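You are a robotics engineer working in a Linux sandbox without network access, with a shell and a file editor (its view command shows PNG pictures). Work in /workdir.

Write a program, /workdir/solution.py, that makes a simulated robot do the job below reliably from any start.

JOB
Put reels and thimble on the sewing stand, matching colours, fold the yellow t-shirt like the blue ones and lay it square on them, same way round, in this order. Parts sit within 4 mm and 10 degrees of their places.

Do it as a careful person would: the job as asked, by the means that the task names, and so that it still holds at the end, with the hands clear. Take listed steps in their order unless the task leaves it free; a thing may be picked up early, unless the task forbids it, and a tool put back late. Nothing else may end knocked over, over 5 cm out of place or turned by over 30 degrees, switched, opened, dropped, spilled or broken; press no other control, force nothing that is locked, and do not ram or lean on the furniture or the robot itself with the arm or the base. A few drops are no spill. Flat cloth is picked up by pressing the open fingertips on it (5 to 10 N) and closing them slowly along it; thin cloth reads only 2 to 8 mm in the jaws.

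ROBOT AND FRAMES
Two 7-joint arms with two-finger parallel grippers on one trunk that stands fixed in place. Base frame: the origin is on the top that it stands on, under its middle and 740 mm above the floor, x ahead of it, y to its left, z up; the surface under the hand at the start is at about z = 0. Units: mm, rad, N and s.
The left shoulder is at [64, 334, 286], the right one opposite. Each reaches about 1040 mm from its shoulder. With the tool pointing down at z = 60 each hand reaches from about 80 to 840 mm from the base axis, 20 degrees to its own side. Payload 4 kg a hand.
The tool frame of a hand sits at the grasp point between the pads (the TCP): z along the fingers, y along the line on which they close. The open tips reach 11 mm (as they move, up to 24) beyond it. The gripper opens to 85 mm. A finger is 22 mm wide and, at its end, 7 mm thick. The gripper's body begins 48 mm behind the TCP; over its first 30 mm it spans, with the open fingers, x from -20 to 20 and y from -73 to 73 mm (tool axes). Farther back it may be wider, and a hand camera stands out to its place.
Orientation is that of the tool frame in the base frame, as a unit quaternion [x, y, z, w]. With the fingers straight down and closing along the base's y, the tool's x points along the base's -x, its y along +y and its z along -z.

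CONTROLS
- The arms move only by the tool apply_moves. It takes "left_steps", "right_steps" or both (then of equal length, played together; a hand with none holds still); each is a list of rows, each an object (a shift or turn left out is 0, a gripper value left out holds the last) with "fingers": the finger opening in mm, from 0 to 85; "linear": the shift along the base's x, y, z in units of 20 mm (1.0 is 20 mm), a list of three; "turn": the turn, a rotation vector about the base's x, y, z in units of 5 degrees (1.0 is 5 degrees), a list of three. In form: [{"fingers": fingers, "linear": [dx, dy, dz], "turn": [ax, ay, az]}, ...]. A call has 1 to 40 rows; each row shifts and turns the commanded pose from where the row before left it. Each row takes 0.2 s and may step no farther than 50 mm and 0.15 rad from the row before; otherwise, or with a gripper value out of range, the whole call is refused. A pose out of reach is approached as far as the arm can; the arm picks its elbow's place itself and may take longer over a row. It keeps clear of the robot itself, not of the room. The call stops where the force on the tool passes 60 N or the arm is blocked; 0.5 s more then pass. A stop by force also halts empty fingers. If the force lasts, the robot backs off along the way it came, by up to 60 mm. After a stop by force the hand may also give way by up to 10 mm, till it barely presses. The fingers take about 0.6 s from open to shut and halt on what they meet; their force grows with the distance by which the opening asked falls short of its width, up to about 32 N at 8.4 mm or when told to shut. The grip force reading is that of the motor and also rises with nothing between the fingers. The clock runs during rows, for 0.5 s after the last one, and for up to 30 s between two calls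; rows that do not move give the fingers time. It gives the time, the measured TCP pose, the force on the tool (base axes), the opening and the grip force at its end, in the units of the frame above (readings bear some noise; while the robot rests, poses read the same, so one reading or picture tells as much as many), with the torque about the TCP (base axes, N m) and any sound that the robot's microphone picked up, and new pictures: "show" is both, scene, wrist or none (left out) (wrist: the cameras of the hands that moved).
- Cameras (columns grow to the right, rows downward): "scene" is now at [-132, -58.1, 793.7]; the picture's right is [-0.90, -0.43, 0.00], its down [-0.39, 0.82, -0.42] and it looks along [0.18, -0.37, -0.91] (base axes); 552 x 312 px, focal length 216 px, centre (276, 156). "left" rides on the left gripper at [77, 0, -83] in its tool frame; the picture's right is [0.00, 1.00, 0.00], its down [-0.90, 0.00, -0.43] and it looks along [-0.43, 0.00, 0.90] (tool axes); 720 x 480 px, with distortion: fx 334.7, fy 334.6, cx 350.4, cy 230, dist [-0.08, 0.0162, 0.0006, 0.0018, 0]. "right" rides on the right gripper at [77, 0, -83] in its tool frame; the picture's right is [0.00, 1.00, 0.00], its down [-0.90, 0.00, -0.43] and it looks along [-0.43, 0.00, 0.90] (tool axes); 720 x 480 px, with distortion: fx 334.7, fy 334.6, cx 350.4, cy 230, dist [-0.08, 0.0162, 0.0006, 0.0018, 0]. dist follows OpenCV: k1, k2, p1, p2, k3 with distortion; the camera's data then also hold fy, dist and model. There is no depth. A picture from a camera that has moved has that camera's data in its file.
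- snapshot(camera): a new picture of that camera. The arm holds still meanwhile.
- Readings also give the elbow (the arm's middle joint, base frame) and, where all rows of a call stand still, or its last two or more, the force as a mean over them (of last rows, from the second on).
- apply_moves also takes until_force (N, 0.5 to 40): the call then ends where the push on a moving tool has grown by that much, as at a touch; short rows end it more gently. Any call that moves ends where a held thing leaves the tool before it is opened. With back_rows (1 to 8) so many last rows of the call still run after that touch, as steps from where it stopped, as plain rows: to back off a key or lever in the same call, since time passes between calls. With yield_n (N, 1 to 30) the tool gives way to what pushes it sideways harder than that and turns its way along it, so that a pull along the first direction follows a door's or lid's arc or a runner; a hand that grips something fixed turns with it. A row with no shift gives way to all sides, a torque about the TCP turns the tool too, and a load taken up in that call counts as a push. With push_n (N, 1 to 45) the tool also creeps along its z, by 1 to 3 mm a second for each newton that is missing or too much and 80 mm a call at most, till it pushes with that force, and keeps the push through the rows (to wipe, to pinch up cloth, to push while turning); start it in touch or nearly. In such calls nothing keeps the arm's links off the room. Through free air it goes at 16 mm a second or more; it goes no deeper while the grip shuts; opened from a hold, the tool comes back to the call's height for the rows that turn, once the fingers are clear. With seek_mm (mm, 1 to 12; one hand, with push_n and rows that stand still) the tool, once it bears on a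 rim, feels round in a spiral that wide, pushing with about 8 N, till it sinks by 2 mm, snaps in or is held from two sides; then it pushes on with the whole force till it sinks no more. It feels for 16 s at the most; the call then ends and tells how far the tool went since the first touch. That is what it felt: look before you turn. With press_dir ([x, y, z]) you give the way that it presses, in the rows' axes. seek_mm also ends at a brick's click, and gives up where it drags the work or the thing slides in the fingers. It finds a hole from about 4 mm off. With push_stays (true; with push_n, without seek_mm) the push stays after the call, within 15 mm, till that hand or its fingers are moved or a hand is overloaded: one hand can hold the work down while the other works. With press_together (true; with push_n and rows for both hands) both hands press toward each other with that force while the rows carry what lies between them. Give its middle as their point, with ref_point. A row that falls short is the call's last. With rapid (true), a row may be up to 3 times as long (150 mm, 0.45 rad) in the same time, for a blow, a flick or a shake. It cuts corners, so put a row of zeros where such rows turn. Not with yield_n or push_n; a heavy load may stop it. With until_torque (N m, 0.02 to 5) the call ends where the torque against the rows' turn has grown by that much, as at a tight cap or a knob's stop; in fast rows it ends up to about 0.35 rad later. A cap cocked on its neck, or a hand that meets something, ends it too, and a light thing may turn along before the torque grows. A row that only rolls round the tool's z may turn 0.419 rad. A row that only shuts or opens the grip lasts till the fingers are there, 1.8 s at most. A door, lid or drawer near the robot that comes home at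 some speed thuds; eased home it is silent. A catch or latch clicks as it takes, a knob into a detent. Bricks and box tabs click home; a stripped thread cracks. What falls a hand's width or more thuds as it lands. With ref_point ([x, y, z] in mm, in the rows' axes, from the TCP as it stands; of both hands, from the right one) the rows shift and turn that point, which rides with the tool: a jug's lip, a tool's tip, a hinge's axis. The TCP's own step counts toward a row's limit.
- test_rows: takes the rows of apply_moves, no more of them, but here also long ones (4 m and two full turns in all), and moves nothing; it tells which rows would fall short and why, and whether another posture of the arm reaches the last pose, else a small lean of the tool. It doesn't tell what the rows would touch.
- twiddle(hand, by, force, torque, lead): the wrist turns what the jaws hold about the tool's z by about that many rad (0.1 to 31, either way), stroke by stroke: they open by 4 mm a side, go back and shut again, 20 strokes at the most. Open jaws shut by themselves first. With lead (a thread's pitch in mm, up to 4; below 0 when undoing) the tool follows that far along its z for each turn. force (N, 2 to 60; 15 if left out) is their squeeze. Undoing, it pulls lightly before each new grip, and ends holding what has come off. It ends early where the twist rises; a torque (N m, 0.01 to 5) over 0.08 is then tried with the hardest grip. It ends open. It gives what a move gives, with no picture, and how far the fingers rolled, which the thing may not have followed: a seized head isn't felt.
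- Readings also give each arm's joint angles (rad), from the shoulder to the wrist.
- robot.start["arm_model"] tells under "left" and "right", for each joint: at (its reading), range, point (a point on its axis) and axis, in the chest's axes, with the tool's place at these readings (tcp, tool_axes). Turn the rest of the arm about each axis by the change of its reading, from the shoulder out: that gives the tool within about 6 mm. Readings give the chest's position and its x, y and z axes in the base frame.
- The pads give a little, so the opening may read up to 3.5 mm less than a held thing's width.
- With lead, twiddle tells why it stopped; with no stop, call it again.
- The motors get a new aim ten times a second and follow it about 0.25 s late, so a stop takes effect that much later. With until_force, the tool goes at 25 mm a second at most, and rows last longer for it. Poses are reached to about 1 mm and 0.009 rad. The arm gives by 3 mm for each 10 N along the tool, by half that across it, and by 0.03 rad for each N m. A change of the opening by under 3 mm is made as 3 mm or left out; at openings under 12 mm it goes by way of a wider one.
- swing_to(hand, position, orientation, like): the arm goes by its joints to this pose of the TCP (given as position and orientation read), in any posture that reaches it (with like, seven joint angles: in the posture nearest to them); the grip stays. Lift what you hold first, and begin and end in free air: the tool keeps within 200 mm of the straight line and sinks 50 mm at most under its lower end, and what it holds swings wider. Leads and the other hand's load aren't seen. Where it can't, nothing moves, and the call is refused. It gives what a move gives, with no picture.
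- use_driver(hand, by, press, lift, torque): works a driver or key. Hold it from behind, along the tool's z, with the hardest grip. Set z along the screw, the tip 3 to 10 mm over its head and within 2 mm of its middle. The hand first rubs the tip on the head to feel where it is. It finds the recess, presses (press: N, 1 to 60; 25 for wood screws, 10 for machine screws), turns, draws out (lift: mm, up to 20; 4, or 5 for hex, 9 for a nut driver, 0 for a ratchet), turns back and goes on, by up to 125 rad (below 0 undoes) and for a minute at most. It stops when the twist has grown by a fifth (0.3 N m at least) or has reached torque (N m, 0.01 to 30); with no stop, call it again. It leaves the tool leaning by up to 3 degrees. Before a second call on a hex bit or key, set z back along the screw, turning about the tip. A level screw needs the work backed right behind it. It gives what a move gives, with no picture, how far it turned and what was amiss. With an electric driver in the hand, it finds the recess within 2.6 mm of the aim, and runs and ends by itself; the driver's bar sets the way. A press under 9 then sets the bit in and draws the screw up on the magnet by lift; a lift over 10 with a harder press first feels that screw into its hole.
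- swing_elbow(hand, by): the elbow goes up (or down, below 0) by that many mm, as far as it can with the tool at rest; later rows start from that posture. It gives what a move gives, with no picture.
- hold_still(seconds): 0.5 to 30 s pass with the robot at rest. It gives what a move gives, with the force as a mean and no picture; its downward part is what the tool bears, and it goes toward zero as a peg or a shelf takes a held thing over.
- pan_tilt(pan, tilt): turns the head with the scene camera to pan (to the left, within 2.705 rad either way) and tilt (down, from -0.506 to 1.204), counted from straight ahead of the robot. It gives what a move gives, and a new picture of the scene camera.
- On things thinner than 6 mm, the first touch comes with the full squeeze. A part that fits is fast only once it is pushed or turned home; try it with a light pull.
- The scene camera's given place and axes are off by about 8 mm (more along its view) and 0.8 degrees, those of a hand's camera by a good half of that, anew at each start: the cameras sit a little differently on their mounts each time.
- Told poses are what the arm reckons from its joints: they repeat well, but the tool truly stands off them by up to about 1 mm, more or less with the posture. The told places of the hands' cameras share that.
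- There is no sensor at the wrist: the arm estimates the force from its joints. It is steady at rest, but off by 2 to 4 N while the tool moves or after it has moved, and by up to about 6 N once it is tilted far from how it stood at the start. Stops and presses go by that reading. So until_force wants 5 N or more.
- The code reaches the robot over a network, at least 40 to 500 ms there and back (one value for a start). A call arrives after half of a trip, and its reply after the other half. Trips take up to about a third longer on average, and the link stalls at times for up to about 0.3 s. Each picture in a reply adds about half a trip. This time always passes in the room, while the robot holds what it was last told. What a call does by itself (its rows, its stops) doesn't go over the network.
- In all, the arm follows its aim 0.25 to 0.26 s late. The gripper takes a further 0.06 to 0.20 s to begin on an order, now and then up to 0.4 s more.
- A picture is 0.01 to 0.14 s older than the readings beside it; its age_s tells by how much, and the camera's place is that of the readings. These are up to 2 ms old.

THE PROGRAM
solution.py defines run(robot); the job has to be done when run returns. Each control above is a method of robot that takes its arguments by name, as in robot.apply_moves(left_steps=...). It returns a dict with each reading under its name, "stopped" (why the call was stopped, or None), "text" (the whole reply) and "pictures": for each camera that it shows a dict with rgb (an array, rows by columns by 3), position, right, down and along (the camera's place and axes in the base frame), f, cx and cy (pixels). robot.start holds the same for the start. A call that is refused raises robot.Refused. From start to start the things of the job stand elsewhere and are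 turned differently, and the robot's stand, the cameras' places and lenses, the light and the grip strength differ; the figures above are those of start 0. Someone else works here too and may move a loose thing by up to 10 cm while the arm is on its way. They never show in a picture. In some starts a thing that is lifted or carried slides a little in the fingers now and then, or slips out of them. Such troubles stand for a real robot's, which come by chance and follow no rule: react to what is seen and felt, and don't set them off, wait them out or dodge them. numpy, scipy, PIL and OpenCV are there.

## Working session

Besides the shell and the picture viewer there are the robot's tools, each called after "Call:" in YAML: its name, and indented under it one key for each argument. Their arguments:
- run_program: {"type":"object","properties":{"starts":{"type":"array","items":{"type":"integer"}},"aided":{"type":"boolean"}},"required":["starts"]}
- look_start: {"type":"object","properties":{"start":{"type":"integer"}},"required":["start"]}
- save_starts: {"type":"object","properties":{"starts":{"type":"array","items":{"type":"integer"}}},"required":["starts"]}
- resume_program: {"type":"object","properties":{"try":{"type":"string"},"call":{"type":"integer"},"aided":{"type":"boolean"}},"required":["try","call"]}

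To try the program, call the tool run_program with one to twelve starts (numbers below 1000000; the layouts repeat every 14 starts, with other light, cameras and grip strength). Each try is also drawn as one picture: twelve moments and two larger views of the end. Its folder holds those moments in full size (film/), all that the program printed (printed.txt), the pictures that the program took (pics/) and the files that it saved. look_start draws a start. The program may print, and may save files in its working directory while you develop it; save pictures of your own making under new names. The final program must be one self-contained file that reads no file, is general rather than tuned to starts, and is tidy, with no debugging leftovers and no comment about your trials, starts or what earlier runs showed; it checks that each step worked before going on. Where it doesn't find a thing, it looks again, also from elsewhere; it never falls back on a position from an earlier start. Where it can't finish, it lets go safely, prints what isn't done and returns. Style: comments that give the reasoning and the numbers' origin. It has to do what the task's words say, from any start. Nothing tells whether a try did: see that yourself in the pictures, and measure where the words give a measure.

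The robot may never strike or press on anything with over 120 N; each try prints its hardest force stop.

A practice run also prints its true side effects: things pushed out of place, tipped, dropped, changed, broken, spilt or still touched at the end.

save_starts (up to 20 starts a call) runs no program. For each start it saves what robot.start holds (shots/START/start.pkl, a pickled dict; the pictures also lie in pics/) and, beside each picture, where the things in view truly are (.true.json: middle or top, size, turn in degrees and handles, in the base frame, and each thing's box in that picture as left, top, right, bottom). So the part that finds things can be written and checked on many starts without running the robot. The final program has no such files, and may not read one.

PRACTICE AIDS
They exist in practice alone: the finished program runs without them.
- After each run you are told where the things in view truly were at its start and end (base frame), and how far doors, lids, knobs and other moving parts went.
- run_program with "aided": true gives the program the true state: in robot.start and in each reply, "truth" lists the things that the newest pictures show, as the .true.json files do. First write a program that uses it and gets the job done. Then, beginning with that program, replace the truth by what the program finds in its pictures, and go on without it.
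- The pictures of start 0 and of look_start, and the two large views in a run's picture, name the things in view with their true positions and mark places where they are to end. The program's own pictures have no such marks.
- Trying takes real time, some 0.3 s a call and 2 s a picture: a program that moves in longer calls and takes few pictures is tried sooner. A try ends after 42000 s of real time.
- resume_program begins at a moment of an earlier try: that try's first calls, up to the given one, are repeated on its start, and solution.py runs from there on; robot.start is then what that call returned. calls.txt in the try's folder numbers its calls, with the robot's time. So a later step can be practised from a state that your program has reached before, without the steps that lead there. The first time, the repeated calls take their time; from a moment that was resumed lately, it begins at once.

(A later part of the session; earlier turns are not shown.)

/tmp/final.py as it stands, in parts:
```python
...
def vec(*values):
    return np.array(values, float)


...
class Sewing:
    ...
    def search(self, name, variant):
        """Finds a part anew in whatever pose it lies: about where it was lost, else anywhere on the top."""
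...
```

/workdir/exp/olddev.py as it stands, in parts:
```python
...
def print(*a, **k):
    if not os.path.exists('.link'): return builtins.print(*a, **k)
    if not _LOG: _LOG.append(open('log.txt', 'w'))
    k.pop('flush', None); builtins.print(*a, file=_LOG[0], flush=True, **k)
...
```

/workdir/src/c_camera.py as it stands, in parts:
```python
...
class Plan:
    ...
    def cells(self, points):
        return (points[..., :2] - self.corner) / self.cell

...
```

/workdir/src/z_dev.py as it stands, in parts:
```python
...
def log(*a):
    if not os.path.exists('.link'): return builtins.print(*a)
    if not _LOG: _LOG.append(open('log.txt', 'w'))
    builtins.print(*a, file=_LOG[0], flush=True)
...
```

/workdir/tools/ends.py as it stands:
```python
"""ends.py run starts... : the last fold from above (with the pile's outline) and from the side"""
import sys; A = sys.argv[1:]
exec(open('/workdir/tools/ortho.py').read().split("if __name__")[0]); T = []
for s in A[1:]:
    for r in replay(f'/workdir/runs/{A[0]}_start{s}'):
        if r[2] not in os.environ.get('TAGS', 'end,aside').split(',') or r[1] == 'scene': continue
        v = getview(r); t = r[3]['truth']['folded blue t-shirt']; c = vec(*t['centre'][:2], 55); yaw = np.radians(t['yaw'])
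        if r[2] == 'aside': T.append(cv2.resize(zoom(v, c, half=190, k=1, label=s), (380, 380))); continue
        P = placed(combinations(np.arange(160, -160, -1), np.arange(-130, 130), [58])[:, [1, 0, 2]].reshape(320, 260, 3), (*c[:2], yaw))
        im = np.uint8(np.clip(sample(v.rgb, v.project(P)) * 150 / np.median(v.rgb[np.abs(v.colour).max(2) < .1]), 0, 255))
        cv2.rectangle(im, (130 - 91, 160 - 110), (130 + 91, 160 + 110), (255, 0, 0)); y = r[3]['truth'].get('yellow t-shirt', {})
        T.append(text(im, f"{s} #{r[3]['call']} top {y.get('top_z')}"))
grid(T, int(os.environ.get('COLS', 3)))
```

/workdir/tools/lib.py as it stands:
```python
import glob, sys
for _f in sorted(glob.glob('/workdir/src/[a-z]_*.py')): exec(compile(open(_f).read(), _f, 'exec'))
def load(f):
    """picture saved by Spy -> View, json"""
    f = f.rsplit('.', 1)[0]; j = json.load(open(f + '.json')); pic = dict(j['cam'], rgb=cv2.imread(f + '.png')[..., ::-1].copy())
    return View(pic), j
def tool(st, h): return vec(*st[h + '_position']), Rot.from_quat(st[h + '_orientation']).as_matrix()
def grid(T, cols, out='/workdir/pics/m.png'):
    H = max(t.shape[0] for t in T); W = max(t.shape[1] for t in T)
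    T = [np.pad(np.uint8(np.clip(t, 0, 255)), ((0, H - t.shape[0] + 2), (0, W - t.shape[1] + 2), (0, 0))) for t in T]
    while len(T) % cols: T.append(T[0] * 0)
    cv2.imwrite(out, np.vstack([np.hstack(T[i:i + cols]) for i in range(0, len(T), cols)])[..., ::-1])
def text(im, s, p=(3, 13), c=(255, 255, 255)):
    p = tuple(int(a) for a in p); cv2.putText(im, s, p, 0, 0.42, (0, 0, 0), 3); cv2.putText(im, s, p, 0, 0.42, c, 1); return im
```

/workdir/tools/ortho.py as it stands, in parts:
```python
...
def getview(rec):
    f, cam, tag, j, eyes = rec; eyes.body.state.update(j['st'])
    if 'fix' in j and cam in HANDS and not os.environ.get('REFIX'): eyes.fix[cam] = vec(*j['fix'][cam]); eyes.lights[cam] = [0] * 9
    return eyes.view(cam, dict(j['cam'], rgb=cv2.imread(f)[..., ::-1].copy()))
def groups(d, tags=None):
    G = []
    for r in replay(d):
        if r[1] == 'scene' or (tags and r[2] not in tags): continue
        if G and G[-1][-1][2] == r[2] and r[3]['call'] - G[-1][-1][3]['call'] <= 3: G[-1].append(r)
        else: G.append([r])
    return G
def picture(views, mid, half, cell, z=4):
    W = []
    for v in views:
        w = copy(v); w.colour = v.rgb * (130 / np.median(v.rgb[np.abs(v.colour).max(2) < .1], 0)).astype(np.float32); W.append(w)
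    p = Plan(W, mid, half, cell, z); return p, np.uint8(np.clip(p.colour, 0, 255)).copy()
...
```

View /workdir/pics/m.png

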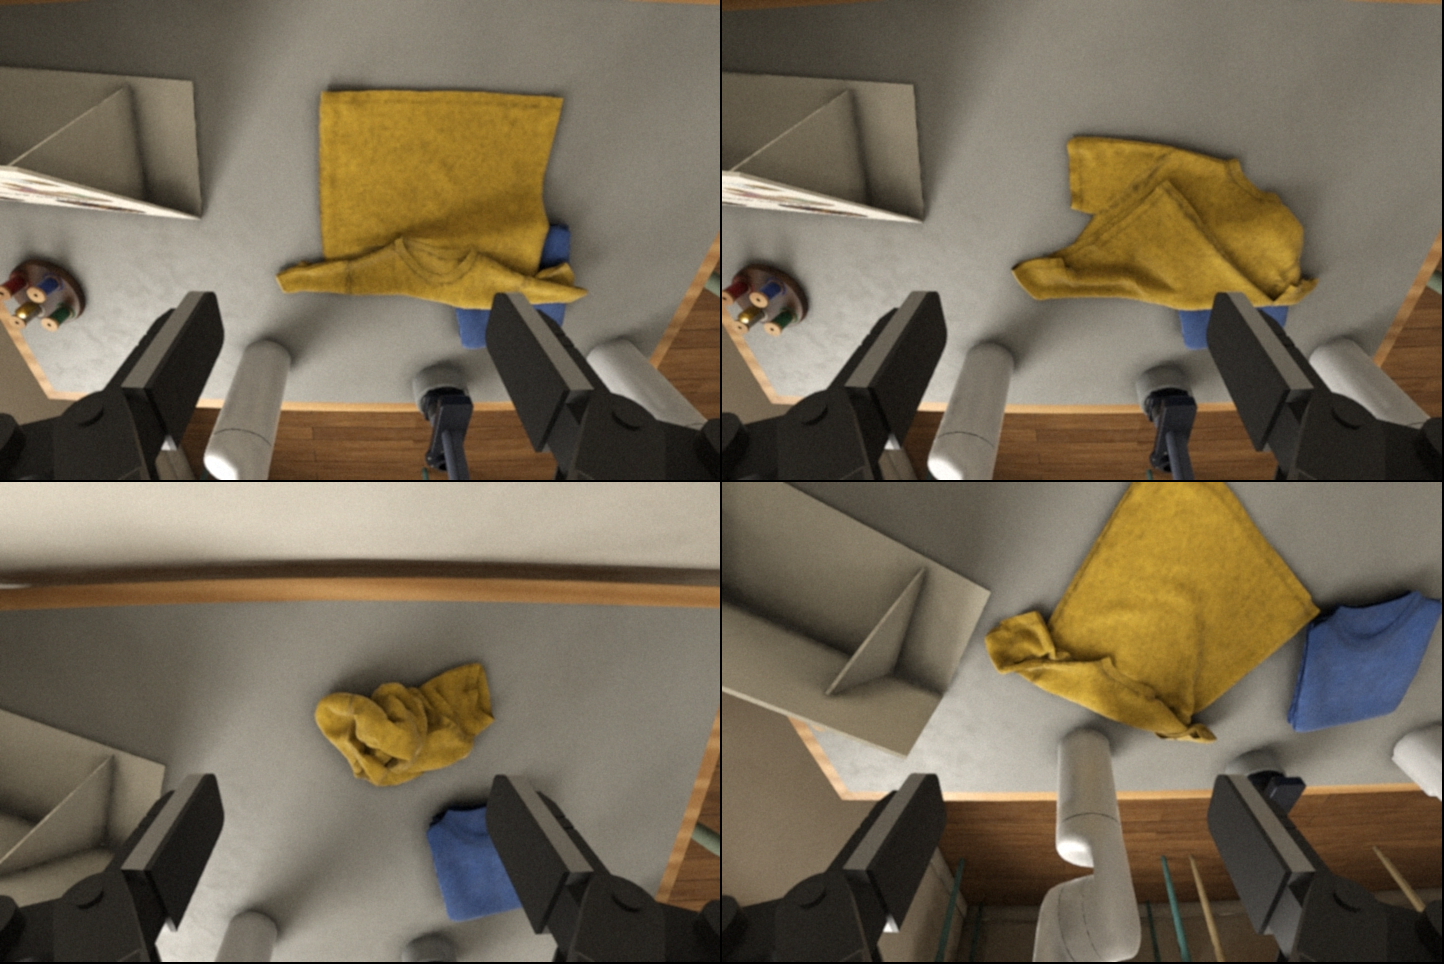

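```bash
cd /workdir && cat > /tmp/a.py <<'EOF'
exec(open('/workdir/tools/lib.py').read())
import re, collections
L=collections.defaultdict(list); P={}
for d in sorted(glob.glob('runs/02[4-7]_start*')):
    n=int(d.split('start')[1])%14; st=''
    for l in open(d+'/log.txt'):
        w=l.split()
        if not w: continue
        if w[0]=='STAGE': st=w[1]
        if w[0]=='SITE':
            m=re.search(r'\] ([\d.]+) \[(.*)\]',l); v=[float(x) for x in m[2].split()]; L[n,st].append([float(m[1])]+v[:4])
        if w[0]=='CHOSEN' and st in('halve','finish'):
            v=[float(x) for x in re.findall(r'\[([^\]]*)\]',l)[-1].split()]; L[n,st].append([float(w[1]),v[0],v[1],0,v[2]])
    T={}
    for f in sorted(glob.glob(d+'/v*.json'))[:12]:
        for k,t in json.load(open(f))['truth'].items(): T.setdefault(k,t)
    P[n]={k[:7]:np.int_(T[k]['centre'][:2]+[T[k].get('yaw',0)]).tolist() for k in('folded blue t-shirt','leaflet','sewing stand') if k in T}
for n in range(14):
    print(n,P.get(n))
    print('    ',*[f"{s[:3]} {np.median(L[n,s],0).round(1).tolist()}" for s in('spread','flatten','halve','finish') if L[n,s]])
EOF
python3 /tmp/a.py; cat > /tmp/b.py <<'EOF'
exec(open('/workdir/tools/lib.py').read())
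T=[]
for s in (61,75,80,94):
    d=f'/workdir/runs/027_start{s}/'
    F=sorted(glob.glob(d+'v*.png')); k=max(i for i,f in enumerate(F) if 'end' in f)
    print(s,[os.path.basename(f) for f in F[k-1:]])
    for f in F[k:k+4]:
        v,j=load(f); t=j['truth']; c=vec(*t['folded blue t-shirt']['centre']); print('  ',np.int_(c),t['folded blue t-shirt']['yaw'],np.int_(t['yellow t-shirt']['centre']-c),t['yellow t-shirt']['top_z'])
        T.append(cv2.resize(np.uint8(v.rgb),None,fx=.55,fy=.55))
    while len(T)%4: T.append(T[0]*0)
grid(T,4)
EOF
python3 /tmp/b.py
```

```text
0 {'folded ': [307, 64, 69], 'leaflet': [-140, -614, 87], 'sewing ': [76, -673, 161]}
     spr [1.6, 162.5, -310.5, 25.0, 0.0] fla [2.2, 155.5, -295.5, 25.0, 0.0] hal [4.3, 410.5, -220.5, 0.0, 0.5] fin [2.1, 291.3, -10.9, 0.0, 1.2]
1 {'folded ': [317, 47, 82], 'leaflet': [-80, -657, 88], 'sewing ': [282, -581, -64]}
     spr [3.3, 144.5, -291.5, 25.0, 0.0] fla [1.7, 144.5, -306.5, 25.0, 0.0] hal [3.4, 474.5, -276.5, 0.0, 0.2] fin [2.5, 342.0, 123.3, 0.0, 1.4]
2 {'folded ': [282, 69, 105], 'leaflet': [-61, -624, 98], 'sewing ': [153, -624, 89]}
     spr [1.6, 189.5, -306.5, 25.0, 0.2] fla [2.1, 174.5, -306.5, 25.0, 0.2] hal [3.6, 444.5, -261.5, 0.0, 0.2] fin [4.4, 311.0, -1.8, 0.0, 1.8]
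3 {'folded ': [231, -18, 84], 'leaflet': [-73, -654, 88], 'sewing ': [186, -593, 161]}
     spr [3.8, 223.0, -374.0, 25.0, 0.5] fla [3.4, 234.5, -374.0, 25.0, 0.5] hal [5.0, 489.5, -321.5, 0.0, 0.0] fin [3.1, 256.1, 61.0, 0.0, 1.4]
4 {'folded ': [256, -22, 75], 'leaflet': [-39, -626, 82], 'sewing ': [263, -586, 39]}
     spr [5.4, 263.5, -381.5, 68.0, 0.5] fla [4.4, 128.5, -351.5, 25.0, 0.0] hal [6.8, 488.5, -321.5, 0.0, 0.2] fin [2.1, 286.8, 50.4, 0.0, 1.3]
5 {'folded ': [199, 579, 99], 'leaflet': [-222, -188, 84], 'sewing ': [53, -158, -50]}
     spr [9.6, 166.0, -140.0, 105.0, 0.2] fla [10.4, 166.0, -57.5, 25.0, 0.2] hal [13.3, 342.5, 17.5, 0.0, 0.0] fin [6.0, 273.2, 449.0, 0.0, -1.4]
6 {'folded ': [247, 104, 57], 'leaflet': [-24, -612, 81], 'sewing ': [286, -639, -7]}
     spr [1.5, 181.5, -291.5, 25.0, 0.2] fla [2.1, 181.5, -299.5, 25.0, 0.2] hal [4.7, 421.5, -171.5, 0.0, 0.7] fin [2.4, 220.7, 30.7, 0.0, 1.0]
7 {'folded ': [242, -75, -76], 'leaflet': [467, 591, -96], 'sewing ': [204, 707, 178]}
     spr [17.4, 203.0, 28.5, 68.0, 0.0] fla [10.3, 180.5, 276.5, 68.0, -0.5] hal [7.9, 556.5, 103.5, 0.0, 0.0] fin [7.4, 213.4, -8.1, 0.0, -1.3]
8 {'folded ': [221, 66, 76], 'leaflet': [-184, -598, 88], 'sewing ': [43, -689, 105]}
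     spr [2.2, 136.5, -321.5, 25.0, 0.0] fla [4.1, 147.5, -321.5, 25.0, 0.1] hal [8.5, 398.5, -276.5, 0.0, 0.2] fin [4.8, 253.6, 138.8, 0.0, -1.8]
9 {'folded ': [330, -2, 69], 'leaflet': [-82, -668, 90], 'sewing ': [121, -562, 94]}
     spr [2.0, 203.5, -351.5, 25.0, 0.2] fla [2.9, 203.5, -351.5, 25.0, 0.2] hal [2.8, 488.5, -344.5, 0.0, 0.0] fin [1.2, 370.9, 69.8, 0.0, 1.2]
10 {'leaflet': [-229, -164, 94], 'sewing ': [0, -161, -16]}
     spr [9.9, 164.5, 156.5, 105.0, -0.2] fla [11.7, 171.5, -110.0, 25.0, 0.2] hal [16.7, 351.5, 6.5, 0.0, 0.0] fin [10.4, 237.5, 447.9, 0.0, 1.2]
11 {'folded ': [200, 92, 95], 'leaflet': [-221, -606, 89], 'sewing ': [48, -580, 123]}
     spr [5.8, 147.5, -302.5, 105.0, 0.0] fla [8.0, 147.5, -306.5, 25.0, 0.1] hal [29.8, 342.5, -167.5, 0.0, 0.5] fin [8.7, 209.6, 176.9, 0.0, -1.5]
12 {'folded ': [222, 43, 123], 'leaflet': [-32, -609, 87], 'sewing ': [170, -626, 168]}
     spr [2.3, 233.5, -329.5, 25.0, 0.5] fla [2.2, 196.5, -318.0, 25.0, 0.4] hal [4.0, 443.5, -239.5, 0.0, -0.7] fin [1.6, 277.2, -11.0, 0.0, 2.1]
13 {'folded ': [316, -3, 76], 'leaflet': [-95, -652, 89], 'sewing ': [124, -625, 120]}
     spr [2.0, 204.5, -351.5, 25.0, 0.2] hal [2.7, 485.5, -351.5, 0.0, 0.0] fin [1.1, 346.3, 70.6, 0.0, 1.3]
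61 ['v090_left_end.png', 'v091_left_end.png', 'v092_left_look_from.png', 'v093_right_look_from.png']
   [210 528  31] 102.0 [15  7 21] 78.0
   [205 578  31] 99.0 [15  7 21] 78.0
   [205 578  31] 99.0 [15  7 21] 78.0
75 ['v080_left_end.png', 'v081_left_end.png', 'v082_left_look_from.png', 'v083_right_look_from.png']
   [211 529  31] 102.0 [ 7  2 23] 83.0
   [205 573  31] 99.0 [ 8  3 23] 83.0
   [205 573  31] 99.0 [ 8  3 23] 83.0
80 ['v117_left_end.png', 'v118_left_end.png', 'v119_left_look_from.png', 'v120_left_look_from.png', 'v121_right_look_from.png']
   [252 526  31] 69.0 [ 8  1 21] 76.0
   [ 91 594  31] 71.0 [ 7  4 21] 76.0
   [ 87 565  31] 75.0 [ 7  4 21] 76.0
   [ 87 565  31] 75.0 [ 7  4 21] 76.0
94 ['v105_left_end.png', 'v106_left_end.png', 'v107_left_look_from.png', 'v108_right_look_from.png']
   [251 524  31] 71.0 [ 5  2 21] 74.0
   [ 77 578  31] 75.0 [ 4  4 21] 74.0
   [ 77 578  31] 75.0 [ 4  4 21] 74.0
```

View /workdir/pics/m.png

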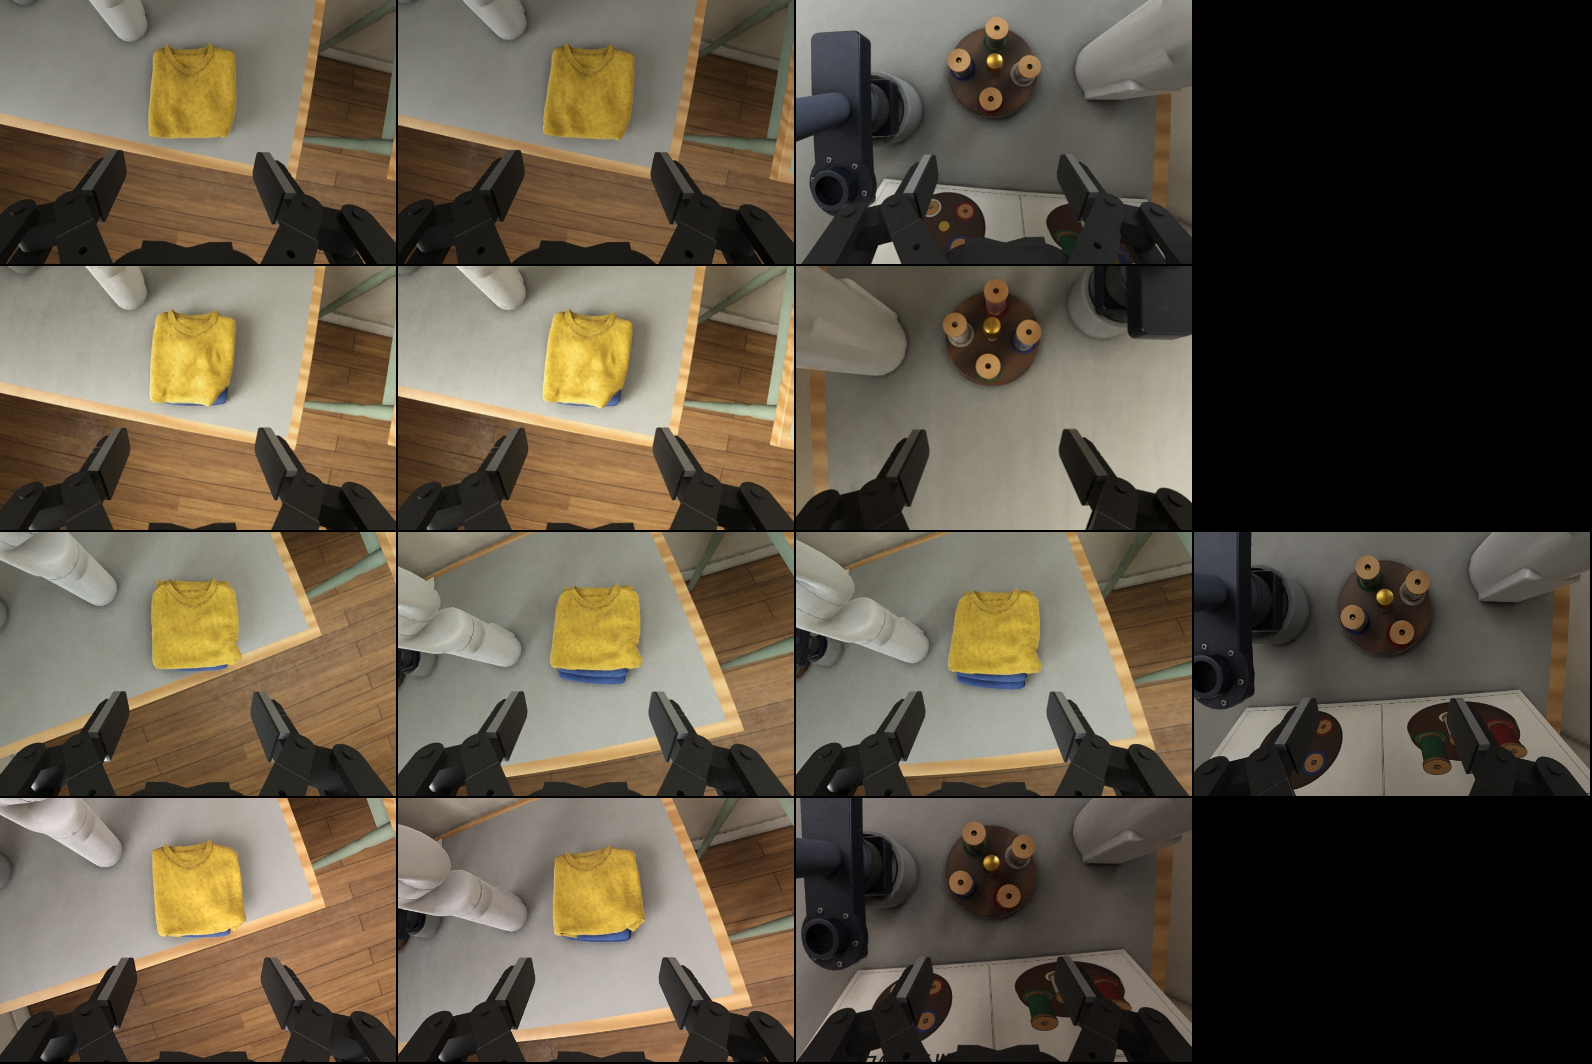

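```bash
cd /workdir && for s in 61 75 80 94 81 77 92 202 82 83; do echo == $s; grep -h "EDGES\|NEAT\|STAGE pat" runs/027_start$s/log.txt | sed "s/'//g; s/   STAGE pat.*/ --pat/" | tr -d '\n' | sed 's/   EDGES/\n/g' | cut -c1-200; echo; done; TAGS=end COLS=6 python3 tools/ends.py 027 61 75 94 77 82
```

```text
== 61

 [ -8.3 -11.3   5.6  -5.5] [ 4.   5.7  5.5 11.3] [36.4 37.1 32.8]   NEAT {edges: 0.56, size: 0.56, sticking out: 0.47, corners: -0.01, collar: 0.49, pile moved: 0.0} --pat
 [-16.8 -12.7   8.8  -6.5] [3.1 4.3 2.7 9.4] [41.3 39.  38.7]   NEAT {edges: 0.84, size: 1.29, sticking out: 0.36, corners: 0.15, collar: 0.44, pile moved: 0.0}
 [-4.1 -1.9  9.3 -0.2] [ 3.6  3.   2.1 12.1] [21.3 47.9 47.5]   NEAT {edges: 0.47, size: 0.53, sticking out: 0.3, corners: -0.11, collar: 0.38, pile moved: 0.0} --pat
 [-6.3 -3.2 10.1 -1.1] [ 5.   2.   2.3 13. ] [20.7 48.6 45.5]   NEAT {edges: 0.51, size: 0.71, sticking out: 0.41, corners: -0.14, collar: 0.37, pile moved: 0.0}

== 75

 [-0.8  3.7  6.5  3.2] [ 2.7 11.2  6.2 11.5] [ 7.6 33.2 37.1]   NEAT {edges: 0.33, size: 0.34, sticking out: 0.93, corners: 0.16, collar: 0.49, pile moved: 0.04} --pat
 [-3.2  3.   8.7  3.4] [ 3.7  8.1  5.3 11. ] [ 7.8 36.3 36.2]   NEAT {edges: 0.43, size: 0.43, sticking out: 0.67, corners: 0.25, collar: 0.5, pile moved: 0.08}

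== 80

 [-10.6   4.6  18.1  19.5] [ 7.8  8.7  6.3 12.3] [24.1 45.7 43.5]   NEAT {edges: 0.97, size: 1.49, sticking out: 0.72, corners: 0.06, collar: 0.39, pile moved: 0.0}
 [-0.3  8.7 15.5  4.9] [ 4.8  6.4 10.9  5.9] [37.1 46.5 45. ]   NEAT {edges: 0.77, size: 0.67, sticking out: 0.91, corners: -0.13, collar: 0.39, pile moved: 0.0} --pat
 [-3.6  6.8 16.4  4.5] [3.  3.9 9.6 7. ] [43.8 43.6 41.5]   NEAT {edges: 0.82, size: 0.94, sticking out: 0.8, corners: -0.05, collar: 0.41, pile moved: 0.0}

== 94

 [-3.3  5.  16.7  8.1] [ 7.7  8.3 10.7 13.4] [ 7.3 28.2 21.1]   NEAT {edges: 0.83, size: 0.94, sticking out: 0.9, corners: -0.07, collar: 0.64, pile moved: 0.0} --pat --pat
 [-5.9  3.8 18.2  6.3] [ 6.4  7.   9.2 14. ] [ 1.6 26.4 25.3]   NEAT {edges: 0.91, size: 1.19, sticking out: 0.77, corners: -0.04, collar: 0.68, pile moved: 0.0}

== 81

 [-7.2 -9.9  3.1  2.9] [ 3.2  7.   2.  14.2] [17.8 29.3 27.5]   NEAT {edges: 0.5, size: 0.49, sticking out: 0.58, corners: -0.01, collar: 0.62, pile moved: 0.0} --pat
 [-11.1 -10.1   6.4   3.5] [ 3.1  4.9  2.9 15.6] [37.1 40.1 42.6]   NEAT {edges: 0.56, size: 0.78, sticking out: 0.46, corners: 0.07, collar: 0.42, pile moved: 0.0}

== 77

 [-8.7 -9.   7.6 -3.2] [ 4.   4.7  2.2 10.2] [46.8 48.3 48.7]   NEAT {edges: 0.45, size: 0.71, sticking out: 0.39, corners: 0.01, collar: 0.37, pile moved: 0.0} --pat
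 [-12.7  -8.3   9.1  -4. ] [4.5 3.5 1.9 8.4] [40.1 39.7 35.1]   NEAT {edges: 0.64, size: 1.05, sticking out: 0.37, corners: 0.06, collar: 0.45, pile moved: 0.0}
 [-3.8  0.4  5.3 11.2] [ 2.6  3.   3.  14. ] [15.6 36.6 42.5]   NEAT {edges: 0.56, size: 0.37, sticking out: 0.33, corners: 0.22, collar: 0.42, pile moved: 0.0} --pat
 [-8.7  3.8  7.3  9.4] [ 3.5  4.4  2.7 13.8] [30.  38.7 36.6]   NEAT {edges: 0.47, size: 0.69, sticking out: 0.37, corners: 0.12, collar: 0.47, pile moved: 0.0}
 [-0.1  0.3  6.8  4. ] [3.  3.4 7.4 5.8] [50.3 49.5 41.9]   NEAT {edges: 0.34, size: 0.12, sticking out: 0.62, corners: -0.01, collar: 0.36, pile moved: 0.0} --pat
 [-3.2  1.3  9.4  3.9] [3.1 3.7 6.2 4.3] [45.6 45.1 31.9]   NEAT {edges: 0.47, size: 0.47, sticking out: 0.52, corners: 0.04, collar: 0.39, pile moved: 0.0}

== 92

 [-2.6 -2.   1.6  9.7] [ 3.5  4.6  3.8 18.4] [33.4 41.8 41.5]   NEAT {edges: 0.48, size: 0.42, sticking out: 0.7, corners: -0.09, collar: 0.43, pile moved: 0.0} --pat
 [-4.5 -1.3  7.6 10.7] [ 3.6  3.6  2.3 15. ] [39.2 39.3 39.1]   NEAT {edges: 0.53, size: 0.44, sticking out: 0.41, corners: 0.12, collar: 0.46, pile moved: 0.0}
 [-11.1 -11.6   1.5   4.1] [ 7.   7.6  7.4 13.3] [ 9.1 37.3 33.9]   NEAT {edges: 0.58, size: 0.67, sticking out: 0.63, corners: 0.01, collar: 0.48, pile moved: 0.0} --pat
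 [-13.1  -9.8   8.1   3. ] [ 5.6  5.7  6.1 13.8] [31.6 39.4 41.9]   NEAT {edges: 0.65, size: 1.01, sticking out: 0.51, corners: 0.06, collar: 0.43, pile moved: 0.0}
 [  0.4 -12.8   5.2  -5. ] [ 2.8 10.1  4.2 11.6] [21.7 37.2 40.3]   NEAT {edges: 0.64, size: 0.18, sticking out: 0.84, corners: 0.04, collar: 0.45, pile moved: 0.0} --pat

== 202

 [-3.1 -9.1  7.7 -1.9] [2.5 2.6 3.3 7.5] [43.9 43.3 24.5]   NEAT {edges: 0.46, size: 0.37, sticking out: 0.27, corners: 0.02, collar: 0.41, pile moved: 0.0} --pat
 [-6.4 -9.1  7.6 -2.8] [3.7 3.2 3.4 6.7] [45.2 40.5 23.2]   NEAT {edges: 0.46, size: 0.56, sticking out: 0.31, corners: 0.02, collar: 0.4, pile moved: 0.0}

== 82

 [-0.3 -0.4  8.9  5.3] [ 3.9  2.   6.4 11.8] [11.6 29.4 34.9]   NEAT {edges: 0.44, size: 0.26, sticking out: 0.54, corners: -0.04, collar: 0.52, pile moved: 0.0} --pat
 [-3.5  0.2 11.3  5.4] [ 4.8  2.5  5.7 13.4] [12.7 39.  39.7]   NEAT {edges: 0.57, size: 0.61, sticking out: 0.47, corners: 0.02, collar: 0.45, pile moved: 0.0}
 [ 0.4 -1.4 14.7  6.6] [ 2.8  6.2  5.2 10.6] [39.2 40.6 35.4]   NEAT {edges: 0.73, size: 0.58, sticking out: 0.51, corners: 0.01, collar: 0.44, pile moved: 0.0} --pat
 [-4.5 -2.4 16.5  6.1] [2.9 5.2 5.3 9.5] [37.1 36.5 32. ]   NEAT {edges: 0.83, size: 1.0, sticking out: 0.44, corners: 0.07, collar: 0.48, pile moved: 0.0}

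== 83

 [ 4.2 -5.9 -0.6  7.7] [1.7 1.7 2.5 4.9] [48.5 44.8 22. ]   NEAT {edges: 0.39, size: 0.62, sticking out: 0.42, corners: -0.09, collar: 0.37, pile moved: 0.0} --pat
 [ 2.  -5.8  1.   7.4] [2.3 2.  1.7 2.9] [46.2 41.6 23.4]   NEAT {edges: 0.37, size: 0.51, sticking out: 0.6, corners: -0.04, collar: 0.39, pile moved: 0.0}
 [ 4.  -4.7  3.7 -0.4] [1.8 3.1 2.6 9.9] [ 0.7 44.2 43.8]   NEAT {edges: 0.23, size: 0.33, sticking out: 0.26, corners: -0.21, collar: 0.41, pile moved: 0.0} --pat
 [ 2.1 -4.8  6.  -0.4] [3.  4.4 2.5 9.4] [ 7.1 38.5 40. ]   NEAT {edges: 0.3, size: 0.07, sticking out: 0.37, corners: -0.22, collar: 0.45, pile moved: 0.0}
 [ 6.3 -3.7 -0.8  1. ] [2.3 4.  3.2 8.7] [40.8 42.8 41.3]   NEAT {edges: 0.32, size: 0.76, sticking out: 0.33, corners: -0.2, collar: 0.42, pile moved: 0.0} --pat
 [ 3.9 -3.7  1.1  0.3] [2.1 3.7 3.6 7.4] [45.2 45.3 44.4]   NEAT {edges: 0.2, size: 0.49, sticking out: 0.31, corners: -0.13, collar: 0.4, pile moved: 0.0}
```

View /workdir/pics/m.png

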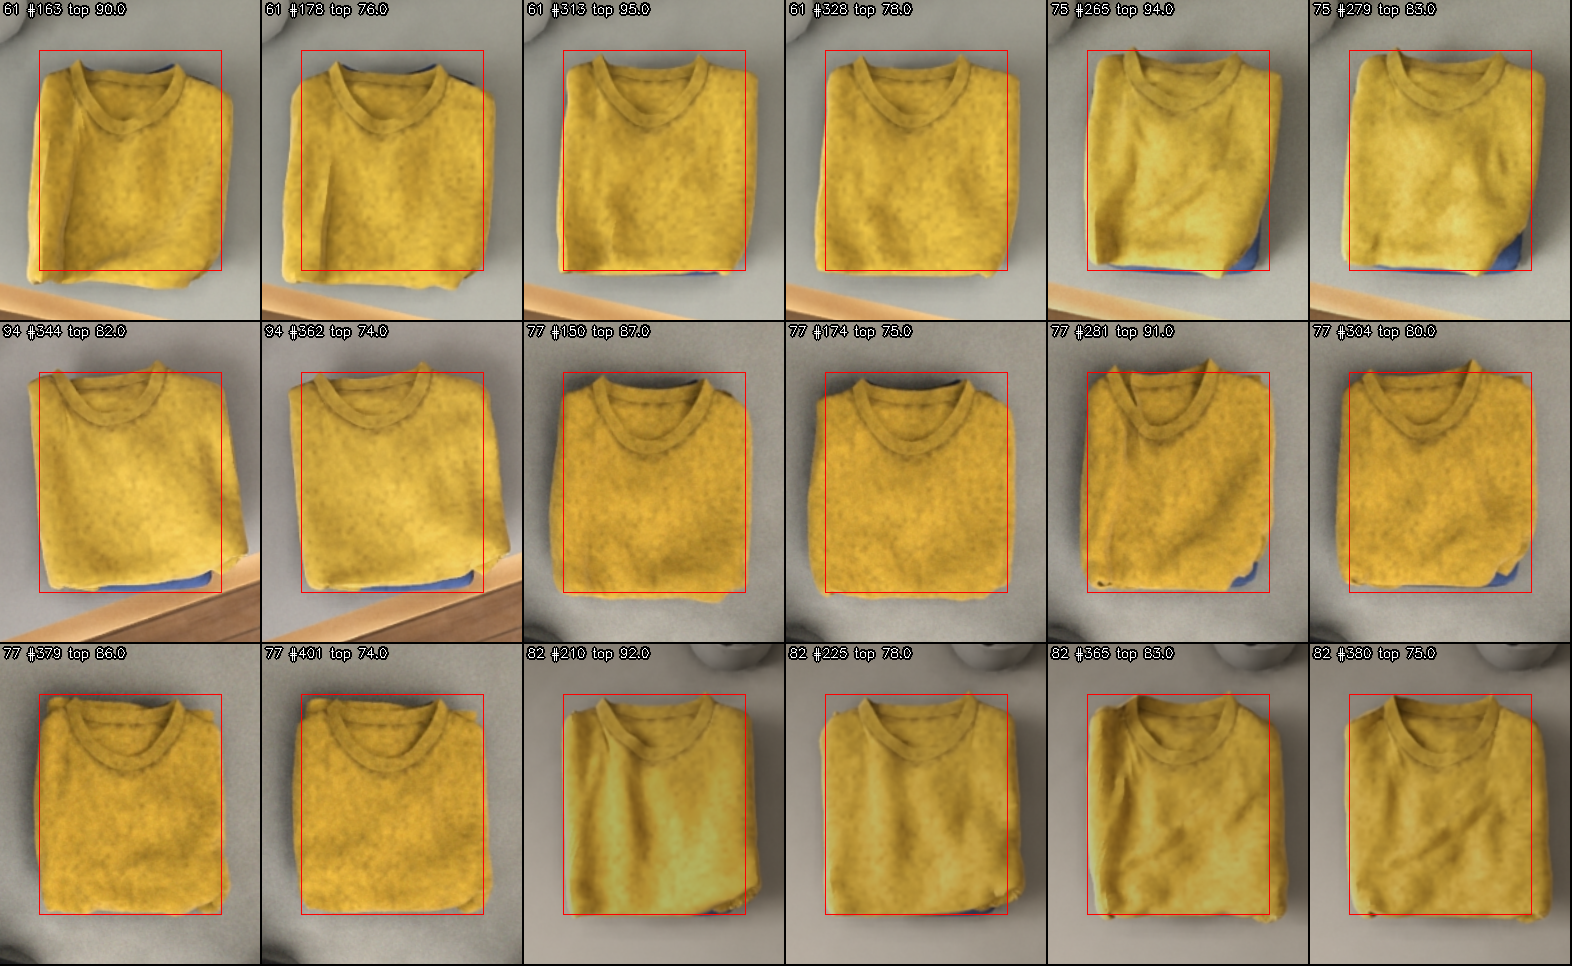

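```bash
cd /workdir && cat tools/bias.py; python3 tools/bias.py 027 | cut -c1-200; grep -n "way = \[(" old/src_02[3-7]/i_shirt.py | cut -c1-220
```

```text
import sys,glob,re,numpy as np
np.set_printoptions(precision=1,suppress=True,linewidth=200)
def arr(s): return np.array([float(x) for x in s.split()])
R=[]
for run in sys.argv[1:]:
    for d in sorted(glob.glob(f'runs/{run}_start*')):
        st=''
        for l in open(d+'/log.txt'):
            if 'STAGE' in l: st=l.split()[1]; prm=l if st=='finish' else prm if st=='pat' else ''
            if l.startswith('   PILE'): pile=arr(re.findall(r'\[([^\]]*)\]',l)[0])
            if l.startswith('   HALVED'): hv=l.split()[1:]
            if l.startswith('   CHOSEN') and st=='finish':
                a=[arr(x) for x in re.findall(r'\[([^\]]*)\]',l)]; e=a[2][:2]-pile[:2]; t=np.radians(pile[2]); side=np.sign(e@[np.cos(t),np.sin(t)]); cost=l.split()[1]; yaws=a[0]; ang=a[2][2]
            if l.startswith('   EDGES'):
                E=arr(re.findall(r'\[([^\]]*)\]',l)[0]); first,last=(E[0],E[2]) if side>0 else (-E[2],-E[0])
                o=re.findall(r"'open': (\d+)",prm)
                print(d[5:],st,'side',side,'open',o,'first',first,'last',last,'bottom',E[1],'top',E[3],'cost',cost,'yaws',yaws,'ang',ang,'len',hv[1],'x',hv[-1])
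                if st=='finish': R.append((first,last,E[1],E[3]))
R=np.array(R); print(np.median(R,0),R.mean(0),R.std(0))
027_start202 finish side -1.0 open [] first -7.7 last 3.1 bottom -9.1 top -1.9 cost 2.0 yaws [ 1.6 -1.6] ang 1.0 len 217.0 x 12.0
027_start202 pat side -1.0 open [] first -7.6 last 6.4 bottom -9.1 top -2.8 cost 2.0 yaws [ 1.6 -1.6] ang 1.0 len 217.0 x 12.0
027_start61 finish side -1.0 open [] first -5.6 last 8.3 bottom -11.3 top -5.5 cost 8.4 yaws [ 1.6 -1.6] ang -1.4 len 217.0 x -4.5
027_start61 pat side -1.0 open [] first -8.8 last 16.8 bottom -12.7 top -6.5 cost 8.4 yaws [ 1.6 -1.6] ang -1.4 len 217.0 x -4.5
027_start61 finish side -1.0 open [] first -9.3 last 4.1 bottom -1.9 top -0.2 cost 6.8 yaws [ 1.6 -1.6] ang -1.4 len 212.0 x -9.0
027_start61 pat side -1.0 open [] first -10.1 last 6.3 bottom -3.2 top -1.1 cost 6.8 yaws [ 1.6 -1.6] ang -1.4 len 212.0 x -9.0
027_start75 finish side -1.0 open [] first -6.5 last 0.8 bottom 3.7 top 3.2 cost 7.8 yaws [ 1.6 -1.6] ang -1.4 len 205.0 x -1.5
027_start75 pat side -1.0 open [] first -8.7 last 3.2 bottom 3.0 top 3.4 cost 7.8 yaws [ 1.6 -1.6] ang -1.4 len 205.0 x -1.5
027_start77 finish side -1.0 open [] first -7.6 last 8.7 bottom -9.0 top -3.2 cost 6.2 yaws [-1.6 -1.6] ang -1.3 len 208.0 x 3.0
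027_start77 pat side -1.0 open [] first -9.1 last 12.7 bottom -8.3 top -4.0 cost 6.2 yaws [-1.6 -1.6] ang -1.3 len 208.0 x 3.0
027_start77 finish side -1.0 open [] first -5.3 last 3.8 bottom 0.4 top 11.2 cost 7.5 yaws [-1.6 -1.6] ang -1.3 len 211.0 x 10.5
027_start77 pat side -1.0 open [] first -7.3 last 8.7 bottom 3.8 top 9.4 cost 7.5 yaws [-1.6 -1.6] ang -1.3 len 211.0 x 10.5
027_start77 finish side -1.0 open [] first -6.8 last 0.1 bottom 0.3 top 4.0 cost 5.6 yaws [-1.6 -1.6] ang 1.8 len 209.0 x 18.0
027_start77 pat side -1.0 open [] first -9.4 last 3.2 bottom 1.3 top 3.9 cost 5.6 yaws [-1.6 -1.6] ang 1.8 len 209.0 x 18.0
027_start80 finish side 1.0 open [] first -10.6 last 18.1 bottom 4.6 top 19.5 cost 10.4 yaws [1.6 1.6] ang -1.9 len 219.0 x 6.0
027_start80 finish side -1.0 open [] first -15.5 last 0.3 bottom 8.7 top 4.9 cost 10.1 yaws [-1.6 -1.6] ang 1.2 len 206.0 x 13.5
027_start80 pat side -1.0 open [] first -16.4 last 3.6 bottom 6.8 top 4.5 cost 10.1 yaws [-1.6 -1.6] ang 1.2 len 206.0 x 13.5
027_start81 finish side -1.0 open [] first -3.1 last 7.2 bottom -9.9 top 2.9 cost 5.2 yaws [1.6 1.6] ang -1.5 len 221.0 x 3.0
027_start81 pat side -1.0 open [] first -6.4 last 11.1 bottom -10.1 top 3.5 cost 5.2 yaws [1.6 1.6] ang -1.5 len 221.0 x 3.0
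027_start82 finish side -1.0 open [] first -8.9 last 0.3 bottom -0.4 top 5.3 cost 1.4 yaws [ 1.6 -1.6] ang 2.1 len 209.0 x -7.5
027_start82 pat side -1.0 open [] first -11.3 last 3.5 bottom 0.2 top 5.4 cost 1.4 yaws [ 1.6 -1.6] ang 2.1 len 209.0 x -7.5
027_start82 finish side -1.0 open [] first -14.7 last -0.4 bottom -1.4 top 6.6 cost 1.9 yaws [ 1.6 -1.6] ang 2.1 len 212.0 x 6.0
027_start82 pat side -1.0 open [] first -16.5 last 4.5 bottom -2.4 top 6.1 cost 1.9 yaws [ 1.6 -1.6] ang 2.1 len 212.0 x 6.0
027_start83 finish side 1.0 open [] first 4.2 last -0.6 bottom -5.9 top 7.7 cost 1.1 yaws [ 1.6 -1.6] ang 1.3 len 216.0 x -7.5
027_start83 pat side 1.0 open [] first 2.0 last 1.0 bottom -5.8 top 7.4 cost 1.1 yaws [ 1.6 -1.6] ang 1.3 len 216.0 x -7.5
027_start83 finish side 1.0 open [] first 4.0 last 3.7 bottom -4.7 top -0.4 cost 1.1 yaws [ 1.6 -1.6] ang 1.3 len 208.0 x -4.5
027_start83 pat side 1.0 open [] first 2.1 last 6.0 bottom -4.8 top -0.4 cost 1.1 yaws [ 1.6 -1.6] ang 1.3 len 208.0 x -4.5
027_start83 finish side 1.0 open [] first 6.3 last -0.8 bottom -3.7 top 1.0 cost 1.1 yaws [ 1.6 -1.6] ang 1.3 len 210.0 x 13.5
027_start83 pat side 1.0 open [] first 3.9 last 1.1 bottom -3.7 top 0.3 cost 1.1 yaws [ 1.6 -1.6] ang 1.3 len 210.0 x 13.5
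027_start92 finish side 1.0 open [] first -2.6 last 1.6 bottom -2.0 top 9.7 cost 4.6 yaws [1.6 1.6] ang -1.8 len 218.0 x 7.5
027_start92 pat side 1.0 open [] first -4.5 last 7.6 bottom -1.3 top 10.7 cost 4.6 yaws [1.6 1.6] ang -1.8 len 218.0 x 7.5
027_start92 finish side 1.0 open [] first -11.1 last 1.5 bottom -11.6 top 4.1 cost 4.4 yaws [1.6 1.6] ang -1.8 len 219.0 x 6.0
027_start92 pat side 1.0 open [] first -13.1 last 8.1 bottom -9.8 top 3.0 cost 4.4 yaws [1.6 1.6] ang -1.8 len 219.0 x 6.0
027_start92 finish side 1.0 open [] first 0.4 last 5.2 bottom -12.8 top -5.0 cost 5.1 yaws [1.6 1.6] ang -1.8 len 219.0 x 13.5
027_start94 finish side -1.0 open [] first -16.7 last 3.3 bottom 5.0 top 8.1 cost 10.6 yaws [-1.6  1.6] ang 1.2 len 209.0 x -1.5
027_start94 pat side -1.0 open [] first -18.2 last 5.9 bottom 3.8 top 6.3 cost 10.6 yaws [-1.6  1.6] ang 1.2 len 209.0 x -1.5
[-6.8  3.1 -2.   4. ] [-6.2  3.6 -3.2  3.8] [6.4 4.5 6.1 5.9]
old/src_023/i_shirt.py:254:        way = [(150, 360, 0), (90, 272, 0), (-28, 258, 0), (-97, 187, 0), (-40, 135, 0), (20, 78, 0.5), (60, 52, 1), (half, PRM['last'], 1)]
old/src_024/i_shirt.py:253:        way = [(150, 360), (90, 272), (-28, 258), (-97, 187), (-40, 135), (20, 78), (60, 52), (half, PRM['last'])]
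old/src_025/i_shirt.py:255:        way = [(150, 360), (90, 272), (-28, 258), (-97, 187), (-40, 135), (20, 78), (60, 52), (half, PRM['last'])]
old/src_026/i_shirt.py:260:        way = [(150, 360), (90, 272), (-28, 258), (-97, 187), (-40, 135), (20, 78), (60, 52), (PRM['end'], 22)]
old/src_027/i_shirt.py:272:        way = [(145, 360), (85, 272), (-33, 258), (-102, 187), (-46, 135), (13, 78), (53, 52), (71, 22)]
```

```bash
cd /workdir && cat /tmp/dry2.sh; ls tools; cat tools/dry.py | head -120
```

```text
cd /workdir; a=("$@"); n=$(( (${#a[@]} + 1) / 2 ))
(LOG=1 python3 tools/dryc.py "${a[@]:0:n}" > /tmp/d1.txt 2>&1; cp pics/m.png /tmp/d1.png) & 
(sed 's#^grid(T, \(.*\))$#grid(T, 5, "/tmp/d2.png")#' tools/dryc.py > /tmp/dryc2.py; LOG=1 python3 /tmp/dryc2.py "${a[@]:n}" > /tmp/d2.txt 2>&1); wait
cat /tmp/d1.txt /tmp/d2.txt | python3 -c "
import sys,re
for l in sys.stdin:
    m = re.match(r'(\d+:\d)', l)
    if m: print('\n'+m.group(1), end=' ')
    if 'CHOSEN' in l: print('C'+l.split('CHOSEN')[1].strip(), end=' ')
    if 'SITE' in l: print('S'+l.split(']',1)[1].split('0.    0. ]')[0].replace('  ',' ').strip(), end=' ')
    m = re.match(r'\s+((grab|spread|flatten|out|halve|finish|pat|TROUBLE)[^;]*);', l)
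    if m: print('|', m.group(1), end=' ')
    if 'Error' in l: print(l)
"
at.sh
before.py
bias.py
cmatch.py
collars.py
crop.py
cset.py
dry.py
dryc.py
drys.py
ends.py
fake.py
final.sh
halved.py
hems.py
lib.py
mfix.py
mk.sh
mont.py
moved.py
ortho.py
pairs.py
pcache.py
peek.py
pinches.py
plib.py
ptest.py
seq.py
speed.py
spreads.py
st.sh
sub.py
tr.py
trails.py
troubles.py
wdraw.py
world.py
worlds.pkl
import sys, time
exec(open('/workdir/solution.py').read()); exec(open('/workdir/tools/fake.py').read())
for s in sys.argv[1:]:
    f = Fake(int(s)); t = time.time(); run(f); print(s, 'cpu', round(time.time() - t, 1), 'sim', round(f.t), len(f.bad))
```

```bash
cd /workdir && cat > /tmp/a.py <<'EOF'
exec(open('/workdir/tools/ortho.py').read().split("if __name__")[0])
T=[]
for s in (63,77):
    g=groups(f'/workdir/runs/027_start{s}',('heap',))[0]; V=[getview(r) for r in g]
    p,im=picture(V,vec(300,0,0),vec(350,480),1.4,10); im=im[::-1].copy()
    for x in range(0,700,100):
        for y in range(-400,500,100):
            u=p.cells(vec(x,y,0)); cv2.circle(im,(int(u[0]),len(im)-int(u[1])),2,(255,0,0),-1)
    T.append(im)
grid(T,2)
EOF
python3 /tmp/a.py
```

```text
(no output)
```

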